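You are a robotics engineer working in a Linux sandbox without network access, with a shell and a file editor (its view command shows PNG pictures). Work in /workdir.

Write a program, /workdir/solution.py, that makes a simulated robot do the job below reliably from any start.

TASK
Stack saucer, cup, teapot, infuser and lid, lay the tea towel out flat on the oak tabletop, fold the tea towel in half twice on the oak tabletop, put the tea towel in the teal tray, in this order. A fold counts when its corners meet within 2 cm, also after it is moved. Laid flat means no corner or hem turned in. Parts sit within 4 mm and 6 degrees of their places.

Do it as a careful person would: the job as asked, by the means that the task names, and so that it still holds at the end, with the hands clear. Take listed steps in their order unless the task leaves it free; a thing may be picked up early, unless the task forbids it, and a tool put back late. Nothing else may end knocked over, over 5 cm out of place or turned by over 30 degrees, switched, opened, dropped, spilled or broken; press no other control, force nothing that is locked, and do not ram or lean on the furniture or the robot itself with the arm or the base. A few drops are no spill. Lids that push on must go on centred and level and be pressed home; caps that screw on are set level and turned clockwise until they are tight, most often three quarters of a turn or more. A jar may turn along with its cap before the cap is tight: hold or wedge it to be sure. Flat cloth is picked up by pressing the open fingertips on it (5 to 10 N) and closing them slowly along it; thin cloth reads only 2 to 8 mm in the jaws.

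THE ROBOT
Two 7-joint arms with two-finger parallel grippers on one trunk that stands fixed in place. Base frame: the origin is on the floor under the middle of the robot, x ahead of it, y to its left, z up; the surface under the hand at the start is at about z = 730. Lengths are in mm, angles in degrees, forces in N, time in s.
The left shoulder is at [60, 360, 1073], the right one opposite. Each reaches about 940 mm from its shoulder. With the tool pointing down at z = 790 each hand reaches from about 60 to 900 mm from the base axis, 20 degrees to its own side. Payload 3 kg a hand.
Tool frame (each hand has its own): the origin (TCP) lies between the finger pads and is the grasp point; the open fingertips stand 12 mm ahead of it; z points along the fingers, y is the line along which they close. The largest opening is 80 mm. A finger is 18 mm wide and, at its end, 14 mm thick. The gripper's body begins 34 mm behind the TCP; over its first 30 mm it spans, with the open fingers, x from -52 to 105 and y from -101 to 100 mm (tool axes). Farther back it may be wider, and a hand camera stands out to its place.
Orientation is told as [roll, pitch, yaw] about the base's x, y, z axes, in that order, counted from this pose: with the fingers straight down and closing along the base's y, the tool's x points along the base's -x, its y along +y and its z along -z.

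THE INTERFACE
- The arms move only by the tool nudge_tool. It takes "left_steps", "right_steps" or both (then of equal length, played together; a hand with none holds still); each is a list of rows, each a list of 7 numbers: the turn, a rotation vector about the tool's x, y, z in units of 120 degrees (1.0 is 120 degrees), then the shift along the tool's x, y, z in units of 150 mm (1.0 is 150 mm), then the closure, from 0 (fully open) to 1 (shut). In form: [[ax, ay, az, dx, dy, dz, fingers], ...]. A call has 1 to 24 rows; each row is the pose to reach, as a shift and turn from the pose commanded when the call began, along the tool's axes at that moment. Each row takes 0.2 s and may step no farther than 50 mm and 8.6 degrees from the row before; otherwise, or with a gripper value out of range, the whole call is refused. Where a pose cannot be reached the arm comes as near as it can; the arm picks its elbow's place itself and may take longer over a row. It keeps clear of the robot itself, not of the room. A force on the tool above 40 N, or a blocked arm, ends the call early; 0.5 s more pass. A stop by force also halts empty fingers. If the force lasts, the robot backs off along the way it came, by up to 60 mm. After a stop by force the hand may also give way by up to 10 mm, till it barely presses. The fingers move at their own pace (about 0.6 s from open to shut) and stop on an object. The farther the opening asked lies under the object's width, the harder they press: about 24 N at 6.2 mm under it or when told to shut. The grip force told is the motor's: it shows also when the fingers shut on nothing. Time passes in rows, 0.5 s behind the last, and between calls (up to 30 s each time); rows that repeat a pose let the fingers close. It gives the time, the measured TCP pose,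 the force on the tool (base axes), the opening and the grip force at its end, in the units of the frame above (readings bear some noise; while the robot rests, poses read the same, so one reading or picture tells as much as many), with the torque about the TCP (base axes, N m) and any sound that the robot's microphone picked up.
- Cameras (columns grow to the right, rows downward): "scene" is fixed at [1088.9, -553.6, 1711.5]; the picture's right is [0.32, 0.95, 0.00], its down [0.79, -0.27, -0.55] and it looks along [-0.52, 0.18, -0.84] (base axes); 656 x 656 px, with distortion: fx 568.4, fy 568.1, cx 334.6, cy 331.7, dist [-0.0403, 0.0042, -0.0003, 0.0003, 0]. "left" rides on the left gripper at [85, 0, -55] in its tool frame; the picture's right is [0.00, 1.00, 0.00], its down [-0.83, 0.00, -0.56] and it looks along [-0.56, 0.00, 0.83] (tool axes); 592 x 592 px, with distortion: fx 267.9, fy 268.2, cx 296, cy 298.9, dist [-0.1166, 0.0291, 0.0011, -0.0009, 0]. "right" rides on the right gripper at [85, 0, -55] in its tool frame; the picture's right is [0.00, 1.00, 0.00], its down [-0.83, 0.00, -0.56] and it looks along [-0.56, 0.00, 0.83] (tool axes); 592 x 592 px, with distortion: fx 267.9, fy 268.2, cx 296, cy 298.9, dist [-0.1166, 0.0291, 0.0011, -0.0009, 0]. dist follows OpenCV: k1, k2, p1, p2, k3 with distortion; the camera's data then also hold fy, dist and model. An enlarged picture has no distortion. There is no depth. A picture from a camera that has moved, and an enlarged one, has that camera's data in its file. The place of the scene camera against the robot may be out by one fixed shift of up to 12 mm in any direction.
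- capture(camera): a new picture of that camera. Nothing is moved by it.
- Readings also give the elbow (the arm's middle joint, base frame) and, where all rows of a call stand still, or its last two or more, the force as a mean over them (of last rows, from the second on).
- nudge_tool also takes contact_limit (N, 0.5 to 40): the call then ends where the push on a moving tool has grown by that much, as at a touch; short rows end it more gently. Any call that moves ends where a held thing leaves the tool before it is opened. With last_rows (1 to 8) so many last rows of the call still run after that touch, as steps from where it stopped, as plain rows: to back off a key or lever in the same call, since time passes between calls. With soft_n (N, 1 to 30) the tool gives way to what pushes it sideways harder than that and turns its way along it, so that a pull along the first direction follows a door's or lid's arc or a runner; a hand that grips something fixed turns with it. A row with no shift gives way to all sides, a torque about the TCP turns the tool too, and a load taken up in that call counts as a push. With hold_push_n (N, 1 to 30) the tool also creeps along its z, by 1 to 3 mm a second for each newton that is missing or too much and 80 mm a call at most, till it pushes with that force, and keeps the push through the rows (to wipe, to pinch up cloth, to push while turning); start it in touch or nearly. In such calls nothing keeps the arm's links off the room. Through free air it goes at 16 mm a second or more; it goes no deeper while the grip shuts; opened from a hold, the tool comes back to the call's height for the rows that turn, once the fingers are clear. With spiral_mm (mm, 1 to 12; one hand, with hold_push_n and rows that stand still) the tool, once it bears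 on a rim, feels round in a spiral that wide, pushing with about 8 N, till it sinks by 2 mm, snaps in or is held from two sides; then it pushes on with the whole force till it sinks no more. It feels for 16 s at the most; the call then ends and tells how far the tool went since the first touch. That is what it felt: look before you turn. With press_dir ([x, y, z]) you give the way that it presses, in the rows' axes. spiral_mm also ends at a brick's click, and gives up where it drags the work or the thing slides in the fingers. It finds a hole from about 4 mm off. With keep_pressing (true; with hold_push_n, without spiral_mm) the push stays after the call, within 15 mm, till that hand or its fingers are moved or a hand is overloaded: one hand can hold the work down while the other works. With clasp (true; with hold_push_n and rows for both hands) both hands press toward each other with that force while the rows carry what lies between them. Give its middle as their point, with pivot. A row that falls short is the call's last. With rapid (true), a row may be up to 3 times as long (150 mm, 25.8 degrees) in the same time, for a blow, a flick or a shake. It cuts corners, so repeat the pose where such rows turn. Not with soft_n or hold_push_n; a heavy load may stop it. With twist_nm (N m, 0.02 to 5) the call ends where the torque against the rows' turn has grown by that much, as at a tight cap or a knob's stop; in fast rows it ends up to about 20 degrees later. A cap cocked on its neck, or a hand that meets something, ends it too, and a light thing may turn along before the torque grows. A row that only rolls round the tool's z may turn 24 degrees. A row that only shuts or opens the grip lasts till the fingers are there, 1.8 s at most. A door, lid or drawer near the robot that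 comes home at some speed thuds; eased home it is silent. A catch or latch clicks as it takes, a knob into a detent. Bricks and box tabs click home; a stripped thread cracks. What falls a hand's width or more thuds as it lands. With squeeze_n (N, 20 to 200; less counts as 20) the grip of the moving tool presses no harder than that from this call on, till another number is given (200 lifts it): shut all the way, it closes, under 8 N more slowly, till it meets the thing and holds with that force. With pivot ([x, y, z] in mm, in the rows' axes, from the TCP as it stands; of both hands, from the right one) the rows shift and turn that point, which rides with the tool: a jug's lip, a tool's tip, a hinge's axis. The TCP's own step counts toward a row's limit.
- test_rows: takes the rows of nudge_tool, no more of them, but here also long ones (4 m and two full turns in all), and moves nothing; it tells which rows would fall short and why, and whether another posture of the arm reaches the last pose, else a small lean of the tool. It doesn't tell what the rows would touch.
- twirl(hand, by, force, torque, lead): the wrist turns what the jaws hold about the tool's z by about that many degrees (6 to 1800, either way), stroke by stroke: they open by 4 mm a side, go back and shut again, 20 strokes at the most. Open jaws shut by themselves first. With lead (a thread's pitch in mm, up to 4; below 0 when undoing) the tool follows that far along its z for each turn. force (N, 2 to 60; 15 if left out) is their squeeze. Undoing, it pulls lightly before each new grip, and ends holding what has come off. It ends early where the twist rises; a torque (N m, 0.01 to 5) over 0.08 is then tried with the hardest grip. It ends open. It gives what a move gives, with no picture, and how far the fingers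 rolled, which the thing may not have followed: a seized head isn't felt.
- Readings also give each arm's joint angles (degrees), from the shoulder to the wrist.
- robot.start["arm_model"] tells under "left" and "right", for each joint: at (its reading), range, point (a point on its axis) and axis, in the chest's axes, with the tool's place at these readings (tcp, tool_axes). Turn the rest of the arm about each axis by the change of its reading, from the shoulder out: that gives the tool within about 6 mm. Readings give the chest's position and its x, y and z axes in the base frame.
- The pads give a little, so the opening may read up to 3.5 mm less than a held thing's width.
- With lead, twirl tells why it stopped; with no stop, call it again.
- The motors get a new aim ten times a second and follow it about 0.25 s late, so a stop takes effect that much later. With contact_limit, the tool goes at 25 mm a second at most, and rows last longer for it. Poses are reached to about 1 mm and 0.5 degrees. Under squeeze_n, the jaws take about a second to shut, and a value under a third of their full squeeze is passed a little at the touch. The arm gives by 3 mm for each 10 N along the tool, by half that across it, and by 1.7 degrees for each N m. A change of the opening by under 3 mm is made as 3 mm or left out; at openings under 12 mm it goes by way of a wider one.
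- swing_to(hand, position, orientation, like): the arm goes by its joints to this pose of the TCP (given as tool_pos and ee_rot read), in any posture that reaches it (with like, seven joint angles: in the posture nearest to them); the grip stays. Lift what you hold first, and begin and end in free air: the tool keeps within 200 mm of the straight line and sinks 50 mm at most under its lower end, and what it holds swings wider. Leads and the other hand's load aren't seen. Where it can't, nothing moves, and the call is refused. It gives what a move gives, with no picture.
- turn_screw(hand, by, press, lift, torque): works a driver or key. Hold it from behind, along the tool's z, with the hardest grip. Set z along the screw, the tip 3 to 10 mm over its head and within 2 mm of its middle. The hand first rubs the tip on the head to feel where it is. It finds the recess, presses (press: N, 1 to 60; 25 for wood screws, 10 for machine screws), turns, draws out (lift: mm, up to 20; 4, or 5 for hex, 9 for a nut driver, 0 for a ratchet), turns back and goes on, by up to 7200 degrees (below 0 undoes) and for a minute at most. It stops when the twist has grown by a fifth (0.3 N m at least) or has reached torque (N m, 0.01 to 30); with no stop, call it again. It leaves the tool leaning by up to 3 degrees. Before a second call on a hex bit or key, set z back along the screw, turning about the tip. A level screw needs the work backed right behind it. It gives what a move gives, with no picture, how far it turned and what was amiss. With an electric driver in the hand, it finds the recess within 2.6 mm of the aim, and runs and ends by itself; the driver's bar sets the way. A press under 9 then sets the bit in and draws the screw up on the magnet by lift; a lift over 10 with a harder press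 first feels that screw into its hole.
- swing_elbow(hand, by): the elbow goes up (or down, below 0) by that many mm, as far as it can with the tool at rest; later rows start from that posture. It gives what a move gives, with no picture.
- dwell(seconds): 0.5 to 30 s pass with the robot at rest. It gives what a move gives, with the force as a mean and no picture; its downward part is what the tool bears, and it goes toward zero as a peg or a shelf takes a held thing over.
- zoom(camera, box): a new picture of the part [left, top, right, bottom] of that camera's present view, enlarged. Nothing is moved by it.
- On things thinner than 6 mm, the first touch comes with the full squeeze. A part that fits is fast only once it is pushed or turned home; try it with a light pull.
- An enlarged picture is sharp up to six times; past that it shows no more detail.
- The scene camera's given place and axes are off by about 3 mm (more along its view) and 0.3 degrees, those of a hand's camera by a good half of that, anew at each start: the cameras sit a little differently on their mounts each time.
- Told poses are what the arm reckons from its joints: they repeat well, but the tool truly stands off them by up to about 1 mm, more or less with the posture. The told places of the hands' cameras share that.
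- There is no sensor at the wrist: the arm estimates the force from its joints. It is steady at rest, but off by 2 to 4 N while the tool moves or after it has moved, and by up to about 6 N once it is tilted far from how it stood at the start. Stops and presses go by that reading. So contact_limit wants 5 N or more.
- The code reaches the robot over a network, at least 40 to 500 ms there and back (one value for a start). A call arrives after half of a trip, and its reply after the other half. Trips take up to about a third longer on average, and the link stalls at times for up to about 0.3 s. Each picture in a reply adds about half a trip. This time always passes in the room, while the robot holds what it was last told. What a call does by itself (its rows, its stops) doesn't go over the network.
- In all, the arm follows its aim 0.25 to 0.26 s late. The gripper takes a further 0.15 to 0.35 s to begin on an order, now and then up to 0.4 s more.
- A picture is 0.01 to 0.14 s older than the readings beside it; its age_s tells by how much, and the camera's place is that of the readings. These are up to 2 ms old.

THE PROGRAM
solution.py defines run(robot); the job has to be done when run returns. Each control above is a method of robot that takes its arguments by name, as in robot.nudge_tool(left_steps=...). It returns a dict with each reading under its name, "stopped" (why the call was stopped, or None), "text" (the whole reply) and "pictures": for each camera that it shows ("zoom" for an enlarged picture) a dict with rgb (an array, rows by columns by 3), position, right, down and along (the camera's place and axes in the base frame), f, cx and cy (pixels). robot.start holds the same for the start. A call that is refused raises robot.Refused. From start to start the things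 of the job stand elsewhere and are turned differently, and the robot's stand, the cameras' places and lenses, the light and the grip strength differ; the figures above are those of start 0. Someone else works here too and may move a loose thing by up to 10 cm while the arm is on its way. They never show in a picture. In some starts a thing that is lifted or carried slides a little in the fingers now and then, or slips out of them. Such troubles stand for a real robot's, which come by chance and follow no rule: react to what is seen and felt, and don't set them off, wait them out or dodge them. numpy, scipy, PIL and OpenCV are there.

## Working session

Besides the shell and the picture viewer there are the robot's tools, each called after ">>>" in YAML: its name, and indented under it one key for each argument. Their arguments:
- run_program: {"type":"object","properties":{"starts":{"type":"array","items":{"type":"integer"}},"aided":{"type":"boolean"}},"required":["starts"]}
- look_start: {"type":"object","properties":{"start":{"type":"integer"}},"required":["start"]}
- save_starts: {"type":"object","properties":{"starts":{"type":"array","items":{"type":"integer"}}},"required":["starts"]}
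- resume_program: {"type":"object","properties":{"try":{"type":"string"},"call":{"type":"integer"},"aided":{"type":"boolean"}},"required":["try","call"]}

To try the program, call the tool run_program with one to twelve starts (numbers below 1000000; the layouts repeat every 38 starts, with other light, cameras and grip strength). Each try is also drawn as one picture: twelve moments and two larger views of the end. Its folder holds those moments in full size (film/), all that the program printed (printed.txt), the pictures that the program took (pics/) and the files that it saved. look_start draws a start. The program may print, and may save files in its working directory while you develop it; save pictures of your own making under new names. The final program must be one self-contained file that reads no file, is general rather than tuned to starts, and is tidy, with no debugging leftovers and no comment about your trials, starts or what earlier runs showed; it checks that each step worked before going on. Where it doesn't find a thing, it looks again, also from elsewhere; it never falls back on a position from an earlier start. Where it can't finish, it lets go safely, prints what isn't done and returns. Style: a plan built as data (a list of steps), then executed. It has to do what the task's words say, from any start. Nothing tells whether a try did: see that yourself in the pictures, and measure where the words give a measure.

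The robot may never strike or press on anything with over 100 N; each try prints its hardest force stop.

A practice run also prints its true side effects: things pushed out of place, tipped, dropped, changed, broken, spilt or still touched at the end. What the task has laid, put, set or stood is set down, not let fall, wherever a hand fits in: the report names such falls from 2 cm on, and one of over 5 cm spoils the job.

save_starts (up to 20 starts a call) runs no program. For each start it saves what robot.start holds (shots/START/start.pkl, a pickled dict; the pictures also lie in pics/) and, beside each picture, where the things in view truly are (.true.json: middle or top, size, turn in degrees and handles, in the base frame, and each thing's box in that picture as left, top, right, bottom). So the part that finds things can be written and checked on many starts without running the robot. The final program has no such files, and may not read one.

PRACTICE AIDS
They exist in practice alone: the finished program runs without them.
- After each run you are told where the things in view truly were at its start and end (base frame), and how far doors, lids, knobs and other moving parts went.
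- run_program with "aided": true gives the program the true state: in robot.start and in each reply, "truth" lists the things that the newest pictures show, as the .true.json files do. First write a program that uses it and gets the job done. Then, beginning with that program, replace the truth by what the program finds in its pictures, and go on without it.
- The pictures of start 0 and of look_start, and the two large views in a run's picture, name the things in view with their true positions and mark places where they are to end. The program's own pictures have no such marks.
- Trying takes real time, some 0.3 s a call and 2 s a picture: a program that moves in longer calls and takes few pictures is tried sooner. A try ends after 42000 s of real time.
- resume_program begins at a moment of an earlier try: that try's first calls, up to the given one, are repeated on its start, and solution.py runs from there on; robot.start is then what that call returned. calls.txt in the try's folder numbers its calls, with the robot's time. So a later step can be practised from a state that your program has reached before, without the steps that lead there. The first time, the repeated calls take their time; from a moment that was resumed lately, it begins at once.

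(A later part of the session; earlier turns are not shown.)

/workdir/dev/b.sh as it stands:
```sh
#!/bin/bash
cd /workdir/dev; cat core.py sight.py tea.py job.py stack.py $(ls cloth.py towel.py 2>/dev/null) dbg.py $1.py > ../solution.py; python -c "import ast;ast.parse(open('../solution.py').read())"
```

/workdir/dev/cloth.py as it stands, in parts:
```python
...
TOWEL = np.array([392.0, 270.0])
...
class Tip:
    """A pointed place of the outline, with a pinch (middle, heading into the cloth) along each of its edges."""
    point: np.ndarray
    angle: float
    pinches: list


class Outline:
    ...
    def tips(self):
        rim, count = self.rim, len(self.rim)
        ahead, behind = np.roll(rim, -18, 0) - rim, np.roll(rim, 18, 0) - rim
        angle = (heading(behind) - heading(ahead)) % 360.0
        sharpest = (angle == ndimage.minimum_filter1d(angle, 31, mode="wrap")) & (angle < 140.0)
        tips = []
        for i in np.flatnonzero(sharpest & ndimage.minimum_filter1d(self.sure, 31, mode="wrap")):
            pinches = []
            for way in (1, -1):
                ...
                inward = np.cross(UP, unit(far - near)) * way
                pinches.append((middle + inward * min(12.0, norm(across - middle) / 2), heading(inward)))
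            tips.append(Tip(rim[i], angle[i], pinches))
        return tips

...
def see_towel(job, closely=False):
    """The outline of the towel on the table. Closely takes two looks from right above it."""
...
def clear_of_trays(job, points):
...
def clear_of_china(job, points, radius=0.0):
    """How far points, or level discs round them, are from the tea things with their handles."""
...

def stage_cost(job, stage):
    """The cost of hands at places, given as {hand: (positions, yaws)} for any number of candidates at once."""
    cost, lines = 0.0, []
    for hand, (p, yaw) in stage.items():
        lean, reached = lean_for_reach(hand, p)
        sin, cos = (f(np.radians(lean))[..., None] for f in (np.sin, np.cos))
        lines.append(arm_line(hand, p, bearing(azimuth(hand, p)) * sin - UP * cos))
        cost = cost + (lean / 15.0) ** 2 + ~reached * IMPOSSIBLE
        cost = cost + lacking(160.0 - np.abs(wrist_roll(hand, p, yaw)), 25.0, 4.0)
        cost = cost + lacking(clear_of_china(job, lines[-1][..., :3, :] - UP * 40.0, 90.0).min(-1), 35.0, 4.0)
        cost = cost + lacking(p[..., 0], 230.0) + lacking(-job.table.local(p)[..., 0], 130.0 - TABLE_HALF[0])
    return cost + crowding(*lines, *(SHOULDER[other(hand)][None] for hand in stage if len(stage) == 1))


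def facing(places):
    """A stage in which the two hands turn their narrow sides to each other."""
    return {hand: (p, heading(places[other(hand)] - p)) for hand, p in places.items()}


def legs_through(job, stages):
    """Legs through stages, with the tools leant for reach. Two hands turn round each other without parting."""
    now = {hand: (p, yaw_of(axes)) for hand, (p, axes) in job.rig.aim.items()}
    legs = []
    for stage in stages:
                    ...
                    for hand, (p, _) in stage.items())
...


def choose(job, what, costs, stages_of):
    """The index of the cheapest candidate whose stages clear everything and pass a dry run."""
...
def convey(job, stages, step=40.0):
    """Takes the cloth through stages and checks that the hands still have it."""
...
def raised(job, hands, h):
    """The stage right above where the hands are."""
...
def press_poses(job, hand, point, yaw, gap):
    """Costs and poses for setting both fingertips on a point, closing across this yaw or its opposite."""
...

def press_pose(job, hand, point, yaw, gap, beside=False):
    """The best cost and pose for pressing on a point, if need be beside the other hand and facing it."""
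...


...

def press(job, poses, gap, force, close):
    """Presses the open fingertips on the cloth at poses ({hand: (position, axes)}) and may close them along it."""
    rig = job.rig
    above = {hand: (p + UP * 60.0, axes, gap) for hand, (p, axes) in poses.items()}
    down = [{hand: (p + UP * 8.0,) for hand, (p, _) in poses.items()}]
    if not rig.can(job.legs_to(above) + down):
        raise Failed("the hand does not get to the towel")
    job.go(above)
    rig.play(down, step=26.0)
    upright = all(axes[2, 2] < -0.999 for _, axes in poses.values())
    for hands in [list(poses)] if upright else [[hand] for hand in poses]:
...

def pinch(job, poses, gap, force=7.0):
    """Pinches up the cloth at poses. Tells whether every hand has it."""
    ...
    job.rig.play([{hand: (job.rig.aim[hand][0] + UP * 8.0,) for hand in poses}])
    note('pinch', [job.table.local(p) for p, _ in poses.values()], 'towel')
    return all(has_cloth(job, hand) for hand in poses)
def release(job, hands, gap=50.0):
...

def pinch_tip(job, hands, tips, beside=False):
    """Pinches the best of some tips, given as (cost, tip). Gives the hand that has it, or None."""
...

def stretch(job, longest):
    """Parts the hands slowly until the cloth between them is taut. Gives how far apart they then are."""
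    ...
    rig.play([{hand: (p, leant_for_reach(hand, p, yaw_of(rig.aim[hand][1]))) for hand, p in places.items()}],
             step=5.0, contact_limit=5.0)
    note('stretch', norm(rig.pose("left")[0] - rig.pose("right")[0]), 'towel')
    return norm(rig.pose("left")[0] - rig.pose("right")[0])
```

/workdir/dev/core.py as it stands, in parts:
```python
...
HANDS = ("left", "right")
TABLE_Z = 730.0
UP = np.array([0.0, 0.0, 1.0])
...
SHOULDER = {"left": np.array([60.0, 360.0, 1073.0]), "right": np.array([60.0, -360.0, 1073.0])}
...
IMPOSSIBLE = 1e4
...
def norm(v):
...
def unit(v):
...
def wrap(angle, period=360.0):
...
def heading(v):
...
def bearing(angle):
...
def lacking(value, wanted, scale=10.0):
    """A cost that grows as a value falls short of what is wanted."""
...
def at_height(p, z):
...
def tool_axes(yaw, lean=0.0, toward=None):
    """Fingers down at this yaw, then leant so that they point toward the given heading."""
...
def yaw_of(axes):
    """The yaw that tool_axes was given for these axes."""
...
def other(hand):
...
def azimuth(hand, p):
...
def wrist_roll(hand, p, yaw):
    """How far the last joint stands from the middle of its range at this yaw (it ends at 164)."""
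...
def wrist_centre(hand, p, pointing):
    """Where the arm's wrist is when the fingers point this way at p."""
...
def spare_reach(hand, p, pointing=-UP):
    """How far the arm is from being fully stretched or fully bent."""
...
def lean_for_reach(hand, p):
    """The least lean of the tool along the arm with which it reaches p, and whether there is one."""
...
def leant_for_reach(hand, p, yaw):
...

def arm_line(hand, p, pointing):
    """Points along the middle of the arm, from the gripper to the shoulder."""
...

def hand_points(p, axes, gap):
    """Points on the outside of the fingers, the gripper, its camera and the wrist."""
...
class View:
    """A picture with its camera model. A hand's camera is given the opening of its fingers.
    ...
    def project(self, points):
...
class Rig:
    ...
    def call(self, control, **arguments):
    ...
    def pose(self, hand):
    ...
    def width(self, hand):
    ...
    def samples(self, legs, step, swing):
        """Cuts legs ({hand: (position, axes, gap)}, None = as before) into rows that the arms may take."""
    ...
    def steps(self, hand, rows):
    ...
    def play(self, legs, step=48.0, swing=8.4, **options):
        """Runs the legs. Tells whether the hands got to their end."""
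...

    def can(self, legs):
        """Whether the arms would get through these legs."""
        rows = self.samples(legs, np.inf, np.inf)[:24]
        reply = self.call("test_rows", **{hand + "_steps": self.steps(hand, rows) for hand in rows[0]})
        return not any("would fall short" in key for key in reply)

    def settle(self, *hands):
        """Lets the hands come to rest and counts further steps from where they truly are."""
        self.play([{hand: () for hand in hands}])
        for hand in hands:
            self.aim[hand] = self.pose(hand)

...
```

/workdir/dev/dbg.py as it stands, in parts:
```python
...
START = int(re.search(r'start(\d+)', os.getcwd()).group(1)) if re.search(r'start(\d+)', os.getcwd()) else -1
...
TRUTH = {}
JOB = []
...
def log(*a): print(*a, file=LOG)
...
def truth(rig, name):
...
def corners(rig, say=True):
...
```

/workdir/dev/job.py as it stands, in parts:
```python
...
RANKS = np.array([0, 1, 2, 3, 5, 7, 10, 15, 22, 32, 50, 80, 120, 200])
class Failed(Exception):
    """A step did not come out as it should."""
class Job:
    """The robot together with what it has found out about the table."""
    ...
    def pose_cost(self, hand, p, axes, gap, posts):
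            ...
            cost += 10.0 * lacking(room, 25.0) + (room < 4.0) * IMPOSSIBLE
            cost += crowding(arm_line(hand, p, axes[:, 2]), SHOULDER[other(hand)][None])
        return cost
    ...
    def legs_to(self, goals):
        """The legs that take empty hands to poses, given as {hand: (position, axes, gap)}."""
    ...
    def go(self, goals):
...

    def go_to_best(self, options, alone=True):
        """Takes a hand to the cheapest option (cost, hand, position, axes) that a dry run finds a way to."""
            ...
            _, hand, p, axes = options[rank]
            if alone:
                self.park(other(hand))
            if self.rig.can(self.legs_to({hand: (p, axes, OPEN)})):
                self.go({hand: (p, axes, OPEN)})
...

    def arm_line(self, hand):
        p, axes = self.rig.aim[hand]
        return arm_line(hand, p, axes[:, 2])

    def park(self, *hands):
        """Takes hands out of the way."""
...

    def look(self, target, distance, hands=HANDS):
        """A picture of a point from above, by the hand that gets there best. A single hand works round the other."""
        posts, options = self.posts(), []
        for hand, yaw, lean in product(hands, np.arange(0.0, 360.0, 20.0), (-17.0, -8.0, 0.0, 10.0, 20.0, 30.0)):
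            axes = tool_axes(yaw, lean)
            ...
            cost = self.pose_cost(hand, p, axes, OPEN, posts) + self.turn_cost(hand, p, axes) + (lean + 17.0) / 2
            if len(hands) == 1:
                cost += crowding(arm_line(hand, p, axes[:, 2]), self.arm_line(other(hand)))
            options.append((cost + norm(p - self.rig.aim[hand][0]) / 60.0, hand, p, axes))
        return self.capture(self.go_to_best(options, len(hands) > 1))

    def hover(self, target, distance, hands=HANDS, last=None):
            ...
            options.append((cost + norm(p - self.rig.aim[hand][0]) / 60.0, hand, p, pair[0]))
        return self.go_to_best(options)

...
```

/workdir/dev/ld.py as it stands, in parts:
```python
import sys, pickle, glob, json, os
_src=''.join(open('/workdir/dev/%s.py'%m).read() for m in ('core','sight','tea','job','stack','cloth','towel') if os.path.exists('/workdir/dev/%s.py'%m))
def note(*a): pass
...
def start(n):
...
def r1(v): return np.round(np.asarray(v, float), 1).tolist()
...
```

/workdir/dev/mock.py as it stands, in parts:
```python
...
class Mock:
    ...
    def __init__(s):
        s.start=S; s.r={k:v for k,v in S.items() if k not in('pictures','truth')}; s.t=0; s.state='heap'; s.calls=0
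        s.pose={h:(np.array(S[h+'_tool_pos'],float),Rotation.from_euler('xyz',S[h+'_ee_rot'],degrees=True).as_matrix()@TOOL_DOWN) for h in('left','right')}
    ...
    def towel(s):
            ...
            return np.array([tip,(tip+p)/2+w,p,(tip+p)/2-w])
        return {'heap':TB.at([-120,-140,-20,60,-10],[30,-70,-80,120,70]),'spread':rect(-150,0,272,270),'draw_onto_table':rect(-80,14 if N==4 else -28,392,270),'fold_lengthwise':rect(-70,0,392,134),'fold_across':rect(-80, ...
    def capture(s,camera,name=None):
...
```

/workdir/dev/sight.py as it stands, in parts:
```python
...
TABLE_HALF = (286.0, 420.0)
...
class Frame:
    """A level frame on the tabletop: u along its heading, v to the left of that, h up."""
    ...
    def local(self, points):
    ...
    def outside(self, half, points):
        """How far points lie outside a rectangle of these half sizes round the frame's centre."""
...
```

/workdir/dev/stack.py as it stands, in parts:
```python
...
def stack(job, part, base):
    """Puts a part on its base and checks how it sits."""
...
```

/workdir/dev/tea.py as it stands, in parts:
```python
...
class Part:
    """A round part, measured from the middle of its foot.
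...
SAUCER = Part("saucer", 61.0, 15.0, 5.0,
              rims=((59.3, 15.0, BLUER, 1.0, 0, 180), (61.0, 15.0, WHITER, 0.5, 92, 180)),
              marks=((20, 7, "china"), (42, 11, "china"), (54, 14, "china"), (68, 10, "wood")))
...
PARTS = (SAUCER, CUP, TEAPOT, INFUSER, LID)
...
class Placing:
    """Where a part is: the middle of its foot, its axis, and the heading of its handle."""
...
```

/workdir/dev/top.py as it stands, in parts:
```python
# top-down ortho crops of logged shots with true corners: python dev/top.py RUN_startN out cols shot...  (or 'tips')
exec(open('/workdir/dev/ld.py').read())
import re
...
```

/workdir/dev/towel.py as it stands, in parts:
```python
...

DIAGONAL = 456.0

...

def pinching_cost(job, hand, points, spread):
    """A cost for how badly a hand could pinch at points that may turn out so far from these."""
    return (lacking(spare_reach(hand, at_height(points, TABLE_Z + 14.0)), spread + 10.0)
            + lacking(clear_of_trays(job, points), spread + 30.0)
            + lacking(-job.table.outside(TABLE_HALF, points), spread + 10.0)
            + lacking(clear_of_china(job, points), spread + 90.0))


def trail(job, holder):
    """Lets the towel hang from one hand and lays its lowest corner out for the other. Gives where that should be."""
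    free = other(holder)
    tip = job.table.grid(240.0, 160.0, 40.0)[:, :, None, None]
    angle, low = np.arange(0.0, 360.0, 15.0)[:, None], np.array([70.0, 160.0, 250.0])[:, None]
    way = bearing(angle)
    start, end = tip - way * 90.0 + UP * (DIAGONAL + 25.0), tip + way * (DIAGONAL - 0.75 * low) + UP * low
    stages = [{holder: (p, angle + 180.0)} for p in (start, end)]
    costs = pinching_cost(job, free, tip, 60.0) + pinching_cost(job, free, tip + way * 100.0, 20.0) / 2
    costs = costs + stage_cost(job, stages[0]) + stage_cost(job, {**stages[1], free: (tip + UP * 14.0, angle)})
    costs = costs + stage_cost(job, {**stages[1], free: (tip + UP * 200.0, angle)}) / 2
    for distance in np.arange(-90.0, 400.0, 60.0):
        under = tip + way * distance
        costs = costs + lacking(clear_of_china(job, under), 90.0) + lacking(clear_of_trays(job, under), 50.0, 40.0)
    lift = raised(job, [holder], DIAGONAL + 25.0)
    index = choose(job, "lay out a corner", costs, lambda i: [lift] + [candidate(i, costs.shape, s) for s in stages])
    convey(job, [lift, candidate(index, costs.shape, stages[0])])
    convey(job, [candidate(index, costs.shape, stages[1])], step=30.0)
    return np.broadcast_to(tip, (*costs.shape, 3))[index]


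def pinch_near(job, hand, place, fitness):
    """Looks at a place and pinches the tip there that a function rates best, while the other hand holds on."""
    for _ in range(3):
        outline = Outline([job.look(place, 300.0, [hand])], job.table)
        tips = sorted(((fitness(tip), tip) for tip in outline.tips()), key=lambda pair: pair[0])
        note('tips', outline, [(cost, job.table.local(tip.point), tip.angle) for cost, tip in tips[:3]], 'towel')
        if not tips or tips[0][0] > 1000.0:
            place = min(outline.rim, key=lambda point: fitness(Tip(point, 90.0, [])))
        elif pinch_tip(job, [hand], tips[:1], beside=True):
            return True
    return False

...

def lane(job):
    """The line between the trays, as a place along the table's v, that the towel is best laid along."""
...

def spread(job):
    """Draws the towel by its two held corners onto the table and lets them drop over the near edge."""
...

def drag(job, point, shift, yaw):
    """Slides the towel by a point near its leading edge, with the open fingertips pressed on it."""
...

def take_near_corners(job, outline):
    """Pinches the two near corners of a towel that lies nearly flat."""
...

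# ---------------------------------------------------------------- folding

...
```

```bash
cd /workdir && mkdir -p old && cp dev/cloth.py old/cloth1.py && cp dev/towel.py old/towel1.py
python - <<'E'
s=open('dev/core.py').read()
a=s.index('def arm_line('); b=s.index('def hand_points(')
s=s[:a]+'''def arm_balls(hand, p, pointing, yaw):
    """The middles of balls, with the radii BALLS, that cover the arm from the gripper to the shoulder."""
    shoulder, wrist = SHOULDER[hand], wrist_centre(hand, p, pointing)
    outward, distance = unit(wrist - shoulder), np.clip(norm(wrist - shoulder), 100.0, 718.0)[..., None]
    along = (326.0 ** 2 - 393.0 ** 2 + distance ** 2) / (2 * distance)
    elbow = shoulder + outward * along + unit(UP - outward * outward[..., 2:]) * np.sqrt(326.0 ** 2 - along ** 2)
    across = unit(np.cross(bearing(yaw), pointing))
    body, camera = p - 66.0 * pointing, np.cross(across, pointing)
    return np.stack(np.broadcast_arrays(body - 62.0 * across, body + 62.0 * across, body + 70.0 * camera,
                                        p - 130.0 * pointing, p - 207.0 * pointing, *np.linspace(wrist, elbow, 4),
                                        (elbow + shoulder) / 2, shoulder), -2)


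def posed_balls(hand, p, axes):
    return arm_balls(hand, p, axes[:, 2], yaw_of(axes))


def arm_gap(first, second):
    """How far the balls of two arms stay apart; a single point stands for a shoulder."""
    radii = BALLS[:, None] + BALLS[-second.shape[-2]:]
    return (norm(first[..., :, None, :] - second[..., None, :, :]) - radii).min((-1, -2))


def crowding(first, second):
    """A cost that grows as the two arms near each other."""
    gap = arm_gap(first, second)
    return lacking(gap, 110.0, 12.0) + (gap < 12.0) * IMPOSSIBLE


'''+s[b:]
s=s.replace("LEANS = ","BALLS = np.array([50.0, 50.0, 42.0, 55.0, 62.0, 65.0, 60.0, 60.0, 65.0, 70.0, 85.0])\nLEANS = ")
a=s.index('    def can(self, legs):'); b=s.index('    def settle(')
s=s[:a]+'''    def can(self, legs):
        """Whether the arms would get through these legs without coming near each other."""
        gaps = [arm_gap(*(posed_balls(hand, *row.get(hand, self.aim[hand])[:2]) for hand in HANDS))
                for row in [{}] + self.samples(legs, 60.0, 30.0)]
        if min(gaps) < min(5.0, gaps[0] - 3.0):
            return False
        rows = self.samples(legs, np.inf, np.inf)[:24]
        reply = self.call("test_rows", **{hand + "_steps": self.steps(hand, rows) for hand in rows[0]})
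        return not any("would fall short" in key for key in reply)

'''+s[b:]
open('dev/core.py','w').write(s)
s=open('dev/job.py').read()
s=s.replace("crowding(arm_line(hand, p, axes[:, 2]), SHOULDER","crowding(posed_balls(hand, p, axes), SHOULDER")
s=s.replace('''    def arm_line(self, hand):
        p, axes = self.rig.aim[hand]
        return arm_line(hand, p, axes[:, 2])

''','')
s=s.replace('''    def look(self, target, distance, hands=HANDS):
        """A picture of a point from above, by the hand that gets there best. A single hand works round the other."""''','''    def look(self, target, distance):
        """A picture of a point from above, by the hand that gets there best."""''')
s=s.replace('''product(hands, np.arange(0.0, 360.0, 20.0), (-17.0''','''product(HANDS, np.arange(0.0, 360.0, 20.0), (-17.0''')
s=s.replace('''            if len(hands) == 1:
                cost += crowding(arm_line(hand, p, axes[:, 2]), self.arm_line(other(hand)))
''','').replace("self.go_to_best(options, len(hands) > 1)","self.go_to_best(options)").replace("def go_to_best(self, options, alone=True)","def go_to_best(self, options)").replace('''            if alone:
                self.park(other(hand))
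''','''            self.park(other(hand))
''')
open('dev/job.py','w').write(s)
E
python - <<'E'
exec(open('/workdir/dev/ld.py').read().replace(",'cloth','towel'",""))
# check the balls against the tool axes
for yaw,lean,to in ((0,0,0),(40,30,40),(100,-20,10)):
    a=tool_axes(yaw,lean,to); p=np.array([500.,0,800]); B=posed_balls('left',p,a); print(r1((B[:3]-p)@a))
E
```

```text
[[0.0, -62.0, -66.0], [0.0, 62.0, -66.0], [70.0, 0.0, -66.0]]
[[-0.0, -62.0, -66.0], [0.0, 62.0, -66.0], [70.0, -0.0, -66.0]]
[[-0.0, -62.0, -66.0], [-0.0, 62.0, -66.0], [70.0, 0.0, -66.0]]
```

```bash
cd /workdir && python - <<'E'
s=open('dev/cloth.py').read()
s=s.replace('''    """A pointed place of the outline, with a pinch (middle, heading into the cloth) along each of its edges."""''','''    """A pointed place of the outline, with ways to pinch it: a cost, the middle and the tool's yaw."""''')
s=s.replace('''                pinches.append((middle + inward * min(12.0, norm(across - middle) / 2), heading(inward)))
''','''                pinches.append((0.0, middle + inward * min(12.0, norm(across - middle) / 2), heading(inward)))
            inward = unit(unit(ahead[i]) + unit(behind[i]))
            pinches += [(12.0, rim[i] + inward * 34.0, heading(inward) + 90.0), (18.0, rim[i] + inward * 34.0, heading(inward))]
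''')
a=s.index('def stage_cost('); b=s.index('def legs_through(')
s=s[:a]+'''def stage_cost(job, stage):
    """The cost of hands at places, given as {hand: (positions, yaws)} for any number of candidates at once."""
    cost, arms = 0.0, []
    for hand, (p, yaw) in stage.items():
        lean, reached = lean_for_reach(hand, p)
        sin, cos = (f(np.radians(lean))[..., None] for f in (np.sin, np.cos))
        arms.append(arm_balls(hand, p, bearing(azimuth(hand, p)) * sin - UP * cos, yaw))
        cost = cost + (lean / 15.0) ** 2 + ~reached * IMPOSSIBLE
        cost = cost + lacking(160.0 - np.abs(wrist_roll(hand, p, yaw)), 25.0, 4.0)
        gripper = arms[-1][..., :6, :] - UP * 35.0
        cost = cost + lacking(clear_of_china(job, gripper, 45.0).min(-1), 35.0, 4.0)
        cost = cost + lacking(gripper[..., 2].min(-1), TABLE_Z + 35.0, 2.0)
        cost = cost + lacking(p[..., 0], 230.0) + lacking(-job.table.local(p)[..., 0], 130.0 - TABLE_HALF[0])
    return cost + crowding(*arms, *(SHOULDER[other(hand)][None] for hand in stage if len(stage) == 1))


def candidate(index, shape, stage):
    """One candidate's stage out of a stage of many."""
    return {hand: (np.broadcast_to(p, (*shape, 3))[index], np.broadcast_to(yaw, shape)[index])
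            for hand, (p, yaw) in stage.items()}


'''+s[b:]
a=s.index('def press_pose('); b=s.index('def press(job')
s=s[:a]+'''def press_pose(job, hand, point, yaw, gap):
    return min(press_poses(job, hand, point, yaw, gap), key=lambda option: option[0])


def press_pairs(job, pinches, gap):
    """Costs and poses for both hands at once, from each hand's ways to pinch: a cost, the middle and the yaw."""
    options = [[(extra + cost, p, axes) for extra, point, yaw in pinches[hand]
                for cost, p, axes in press_poses(job, hand, point, yaw, gap) if cost < IMPOSSIBLE] for hand in HANDS]
    if not all(options):
        return []
    left, right = (np.array([posed_balls(hand, *option[1:]) for option in some]) for hand, some in zip(HANDS, options))
    crowds = crowding(left[:, None], right) / 2
    return [(a[0] + b[0] + crowd, dict(left=a[1:], right=b[1:]))
            for (a, b), crowd in zip(product(*options), crowds.ravel()) if crowd < IMPOSSIBLE / 2]


def reachable(job, options, gap):
    """The poses of the cheapest option (cost, {hand: pose}) that a dry run finds a way to."""
    options = sorted((option for option in options if option[0] < IMPOSSIBLE), key=lambda option: option[0])
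    for rank in RANKS[RANKS < len(options)]:
        poses = options[rank][1]
        job.park(*(hand for hand in HANDS if hand not in poses or rank > 2))
        above = {hand: (p + UP * 60.0, axes, gap) for hand, (p, axes) in poses.items()}
        if job.rig.can(job.legs_to(above) + [poses]):
            note('reach', rank, options[rank][0], [(hand[0], job.table.local(p)[:2], yaw_of(axes) - job.table.angle, np.degrees(np.arccos(-axes[2, 2] * 0.999999))) for hand, (p, axes) in poses.items()])
            return poses
    raise Failed("the hands do not get to the towel")


'''+s[b:]
s=s.replace('''    above = {hand: (p + UP * 60.0, axes, gap) for hand, (p, axes) in poses.items()}
    down = [{hand: (p + UP * 8.0,) for hand, (p, _) in poses.items()}]
    if not rig.can(job.legs_to(above) + down):
        raise Failed("the hand does not get to the towel")
    job.go(above)
    rig.play(down, step=26.0)
''','''    job.go({hand: (p + UP * 60.0, axes, gap) for hand, (p, axes) in poses.items()})
    rig.play([{hand: (p + UP * 8.0,) for hand, (p, _) in poses.items()}], step=26.0)
''')
s=s.replace("note('pinch', [job.table.local(p) for p, _ in poses.values()], 'towel')","note('pinch', [job.rig.width(hand) for hand in poses], 'towel')")
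a=s.index('def pinch_tip('); b=s.index('def stretch(')
s=s[:a]+s[b:]
s=s.replace("step=5.0, contact_limit=5.0)\n    note('stretch'","step=10.0, contact_limit=6.0)\n    note('stretch'")
open('dev/cloth.py','w').write(s)

s=open('dev/towel.py').read()
a=s.index('DIAGONAL = 456.0'); b=s.index('def lane(')
new='''def pinching_cost(job, hand, points, spread):
    """A cost for how badly a hand could pinch at points that may turn out so far from these."""
    return (lacking(spare_reach(hand, at_height(points, TABLE_Z + 14.0)), spread - 30.0, 20.0)
            + lacking(clear_of_trays(job, points), spread + 10.0, 20.0)
            + lacking(clear_of_china(job, points), spread + 90.0, 20.0))


@dataclass
class Lay:
    """Where two hands end up laying the towel down: the middle between them, the heading from the left hand to
    the right one, and on which side of that line the towel trails. grips: the hands' yaws against that line."""
    middle: np.ndarray
    angle: np.ndarray
    side: np.ndarray
    grips: dict

    def at(self, along, back, h=0.0):
        return self.middle + bearing(self.angle) * along + bearing(self.angle + 90.0 * self.side) * back + UP * h

    def stage(self, span, back, h):
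        return {hand: (self.at(way * span / 2, back, h), self.angle + self.grips[hand]) for hand, way in zip(HANDS, (-1, 1))}

    def stages(self, span):
        depth = hang(span)
        return [self.stage(span, *place) for place in ((depth + 20.0, depth + 45.0), (depth + 5.0, depth - 5.0),
                                                       (0.7 * depth, 0.68 * depth), (0.3 * depth, 0.3 * depth + 10.0),
                                                       (25.0, 45.0), (0.0, 20.0))]

    def among(self, index):
        return Lay(self.middle[index], self.angle[index], self.side[index], self.grips)


def hang(span):
    """How far the towel hangs below two hands that hold it taut so far apart."""
    return float(np.interp(span, (245.0, 360.0, 450.0), (375.0, 290.0, 230.0)))


def plan_lay(job, span, grips, side):
    """Chooses where to lay the towel down so that it lies free and within reach."""
    rig, depth = job.rig, hang(span)
    grid = np.meshgrid(np.arange(-265.0, 170.0, 29.0), np.arange(-150.0, 151.0, 15.0), np.arange(0.0, 360.0, 15.0), (1.0, -1.0))
    u, v, angle, sides = (x.ravel() for x in grid)
    lays = Lay(job.table.at(u, v), job.table.angle + angle, sides, grips)
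    half, far = max(span, 240.0) / 2 + 15.0, np.interp(span, (360.0, 450.0), (1.0, 0.45))
    costs = 25.0 * (sides != side) + norm(lays.middle - job.towel) / 60.0
    costs += np.abs(wrap(lays.angle - heading(rig.aim["right"][0] - rig.aim["left"][0]))) / 10.0
    for along, back in product((-1.0, 0.0, 1.0), (0.0, 0.5, 1.0)):
        point = lays.at(along * half * (1.0 - back + back * far), back * depth)
        costs += lacking(-job.table.outside(TABLE_HALF, point), 20.0, 6.0) + lacking(clear_of_trays(job, point), 20.0, 8.0)
    best = np.argsort(costs)[:600]
    lays, costs = lays.among(best), costs[best]
    stages = lays.stages(span)
    costs += stage_cost(job, stages[0]) / 2 + stage_cost(job, stages[3]) / 2 + stage_cost(job, stages[-1])
    for hand, way in zip(HANDS, (-1, 1)):
        costs += pinching_cost(job, hand, lays.at(way * span / 2, 0.0), 20.0)
        costs += pinching_cost(job, hand, lays.at(way * half * far, depth * 0.8), 20.0) / 4
    lift = {hand: (at_height(p, max(p[2], TABLE_Z + 200.0)), yaw_of(axes)) for hand, (p, axes) in rig.aim.items()}
    return lays.among(choose(job, "lay the towel down", costs, lambda i: [lift] + lays.among(i).stages(span)))


def take_two(job, pairs):
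    """Pinches the best of some pairs (cost, tip, tip) with both hands."""
    options = []
    for cost, *tips in pairs:
        for left, right in (tips, tips[::-1]):
            options += [(cost + more, poses) for more, poses in press_pairs(job, dict(left=left.pinches, right=right.pinches), 40.0)]
    if not pinch(job, reachable(job, options, 40.0), 40.0):
        release(job, HANDS, 40.0)
        raise Failed("the towel was not gripped by both hands")


'''
s=s[:a]+new+s[b:s.index('def spread(')]+s[s.index('def drag('):s.index('def take_near_corners(')]+s[s.index('# ---------------------------------------------------------------- folding'):]
open('dev/towel.py','w').write(s)
E
cat > dev/e20.py <<'E'
IDX = [1, 3, 26, 7, 2, 10, 9, 12, 19, 6, 17, 13, 0, 32]
def setup(job):
    rig = job.rig; T = lambda n: truth(rig, n)
    t = T('oak tabletop'); job.table = tb = Frame(np.array(t['top'], float), t['yaw'] + 90)
    t = TRUTH.get('basket'); job.tray = Frame(np.array(t['top'], float), t['yaw'] + 90) if t else Frame(tb.at(-80, -300), tb.angle)
    job.tea_tray = Frame(tb.at(-71, 278), tb.angle); z = 4.
    for p in PARTS: job.placings[p] = Placing(tb.at(-176, 230, z), UP, tb.angle); z += p.seat
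    job.placings[SAUCER] = Placing(tb.at(-176, 230, 4.), UP); job.towel = tb.at(-50, 0)
    job.placings[Part('other', 110., 72., 0, (), ())] = Placing(tb.at(0, 290, 4.), UP)
def air(job, tag):
    rig = job.rig; C = corners(rig, False); a, b = rig.pose('left')[0], rig.pose('right')[0]; f = Frame(a, heading(b - a))
    L = f.local(C) - [0, 0, a[2] - TABLE_Z]
    log('   > air', tag, 'span %.0f' % norm(a - b), str(L.astype(int).tolist()).replace(' ', ''), [int(norm(C[i] - C[(i + 1) % 4])) for i in range(4)])
def snap(job):
    c = (job.rig.aim['left'][0] + job.rig.aim['right'][0]) / 2 - UP * 150
    x, y = View(job.rig.robot.start['pictures']['scene']).project(c); x, y = np.clip([x, y], 150, 505)
    job.rig.call('zoom', camera='scene', box=[int(x - 150), int(y - 150), int(x + 150), int(y + 150)])
def rapid(job, lay, span, places):
    legs = [{h: (p, leant_for_reach(h, p, y)) for h, (p, y) in lay.stage(span, *pl).items()} for pl in places]
    job.rig.play(legs, step=149., swing=25., rapid=True)
def G(job, pairs, longest, k, it):
    rig = job.rig; mid = job.towel; take_two(job, pairs)
    a, b = rig.aim['left'][0], rig.aim['right'][0]; line = heading(b - a)
    grips = {h: yaw_of(rig.aim[h][1]) - line for h in HANDS}; side = np.sign(np.cross(b - a, mid - a)[2])
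    lay = plan_lay(job, longest - 25, grips, side); span = norm(a - b); D = hang(longest - 25)
    convey(job, [raised(job, HANDS, 200.), lay.stage(span, D + 20, D + 60)])
    span = stretch(job, longest) - 10; D = hang(span)
    if abs(span - (longest - 25)) > 45: lay = plan_lay(job, span, grips, side)
    B, H = D + 20, D + 60
    convey(job, [lay.stage(span, B, H)]); air(job, 'plain')
    if it < 2: snap(job)
    for kind in ('VH', 'HV')[k % 2] if it < 2 else '':
        if kind == 'V': rapid(job, lay, span, [(B, H + d) for d in (0, 145, 145, 0, 0, 145, 145, 0, 0, 0)])
        else: rapid(job, lay, span, [(B - d, H) for d in (145, 290, 290, 145, 0, 0, 145, 290, 290, 145, 0, 0, 0, 0, 0, 0)])
        air(job, kind)
    if it < 2: snap(job)
    mode = k % 3
    if mode == 0: convey(job, lay.stages(span), step=30.)
    else:
        F = D - 60
        convey(job, [lay.stage(span, F - 145, H - 15)])
        rapid(job, lay, span, [(F - 290, H - 15), (F - 145, H - 15), (F, H - 15)] + [(F, H - 15)] * (mode - 1) + [(F - 20, H - 160), (F - 70, max(H - 295, 50))])
        air(job, 'flung')
        convey(job, [lay.stage(span, 25., 45.), lay.stage(span, 0., 20.)], step=25.)
    release(job, HANDS, 45.); job.towel = lay.at(0., D / 2)
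def run(robot):
    job = Job(robot); JOB.append(job); setup(job); k = IDX.index(START) if START in IDX else 1
    try:
        for it in range(4):
            o = see_towel(job); tips = o.tips(); C = corners(job.rig, False)
            if it == 3 or o.area > 0.97 * TOWEL.prod(): break
            near = [min(tips, key=lambda t: norm((t.point - c)[:2])) for c in C]; d = np.array([norm(t.point - c) for t, c in zip(near, C)])
            note('tips', d, [(job.table.local(t.point)[:2].astype(int), int(t.angle)) for t in tips])
            short = [(d[i] + d[j], near[i], near[j]) for i, j in ((0, 1), (2, 3)) if it and max(d[i], d[j]) < 50 and min(d[i], d[j]) < 15 and norm(near[i].point - near[j].point) > 150]
            far = sorted([(-norm(a.point - b.point), a, b) for i, a in enumerate(tips) for b in tips[:i]], key=lambda x: x[0])[:2]
            note('G', it, 'short' if short else 'far')
            try: G(job, short or far, 290. if short else 470., k, it)
            except Failed as e:
                note('FAILED', e)
                if job.rig.aim['left'][0][2] > TABLE_Z + 150 and job.rig.gap['left'] == 0:
                    job.rig.play([{h: (at_height(job.rig.aim[h][0], TABLE_Z + 120),) for h in HANDS}])
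                release(job, [h for h in HANDS if job.rig.gap[h] < 20] or HANDS, 45.)
    except Exception:
        import traceback; log(traceback.format_exc())
E
python - <<'E'
s=open('/workdir/dev/mock.py').read()
s=s.replace("s.start=S;","s.start=dict(S,truth=list(T.values()));").replace("'heap':TB.at(","'heap':TB.at(")
open('/workdir/dev/mock.py','w').write(s)
E
dev/b.sh e20; cd /tmp; for n in 1 26 9 2; do python /workdir/dev/mock.py $n -v | grep -a 'choose\|reach\|FAILED\|state\|Error' | cut -c1-190| head -4; done
```

```text
   > reach 0 -204.25 ((l [37.0, 90.8] -126.55 10.00) (r [-109.9, -60.8] 84.29 10.00))
   > choose lay the towel down 72.15 -1.40 
   > choose lay the towel down 96.72 -1.43 
   > choose lay the towel down 99.14 -1.98 
   > reach 0 -217.46 ((l [38.1, 93.7] -234.69 0.08) (r [-110.2, -61.2] 85.33 0.08))
   > choose lay the towel down 53.07 -0.01 
   > choose lay the towel down 55.94 -46.18 
   > choose lay the towel down 59.86 -17.18 
   > reach 0 -237.35 ((l [37.1, 91.5] -234.70 0.08) (r [-108.3, -60.9] -275.70 0.08))
   > choose lay the towel down 39.78 0.00 
   > choose lay the towel down 40.48 0.00 
   > choose lay the towel down 40.52 -2.00 
   > reach 0 -238.07 ((l [37.0, 92.0] -235.68 0.08) (r [-110.0, -60.9] -274.38 0.08))
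   > choose lay the towel down 44.97 0.00 
   > choose lay the towel down 46.27 0.00 
   > choose lay the towel down 47.98 0.00 
```

```bash
cd /workdir; ls; ls dev; wc -l dev/*.py
```

```text
dev
old
pics
runs
shots
solution.py
start0
view
b.sh
cloth.py
core.py
dbg.py
e1.py
e10.py
e11.py
e12.py
e13.py
e14.py
e2.py
e20.py
e3.py
e4.py
e5.py
e6.py
e7.py
e8.py
e9.py
ex.py
fake.py
job.py
k.txt
ld.py
lib0.py
m1.py
m2.py
mock.py
mont.py
p1.py
p10.py
p11.py
p12.py
p13.py
p14.py
p15.py
p2.py
p3.py
p4.py
p5.py
p6.py
p7.py
p8.py
p9.py
show.py
sight.py
stack.py
summ.py
summ2.py
tea.py
top.py
towel.py
tv.py
   283 dev/cloth.py
   345 dev/core.py
    66 dev/dbg.py
    12 dev/e1.py
    22 dev/e10.py
    19 dev/e11.py
    18 dev/e12.py
    11 dev/e13.py
    34 dev/e14.py
    48 dev/e2.py
    64 dev/e20.py
    42 dev/e3.py
    20 dev/e4.py
    10 dev/e5.py
    13 dev/e6.py
    16 dev/e7.py
    19 dev/e8.py
    26 dev/e9.py
    53 dev/ex.py
    34 dev/fake.py
   160 dev/job.py
    36 dev/ld.py
    60 dev/lib0.py
    11 dev/m1.py
    21 dev/m2.py
    72 dev/mock.py
    10 dev/mont.py
    30 dev/p1.py
     9 dev/p10.py
    10 dev/p11.py
    14 dev/p12.py
    16 dev/p13.py
     8 dev/p14.py
     9 dev/p15.py
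    23 dev/p2.py
    25 dev/p3.py
    10 dev/p4.py
     9 dev/p5.py
    18 dev/p6.py
    18 dev/p7.py
     9 dev/p8.py
    16 dev/p9.py
    11 dev/show.py
   128 dev/sight.py
   228 dev/stack.py
    22 dev/summ.py
    17 dev/summ2.py
   192 dev/tea.py
    25 dev/top.py
   200 dev/towel.py
    18 dev/tv.py
  2590 total
```

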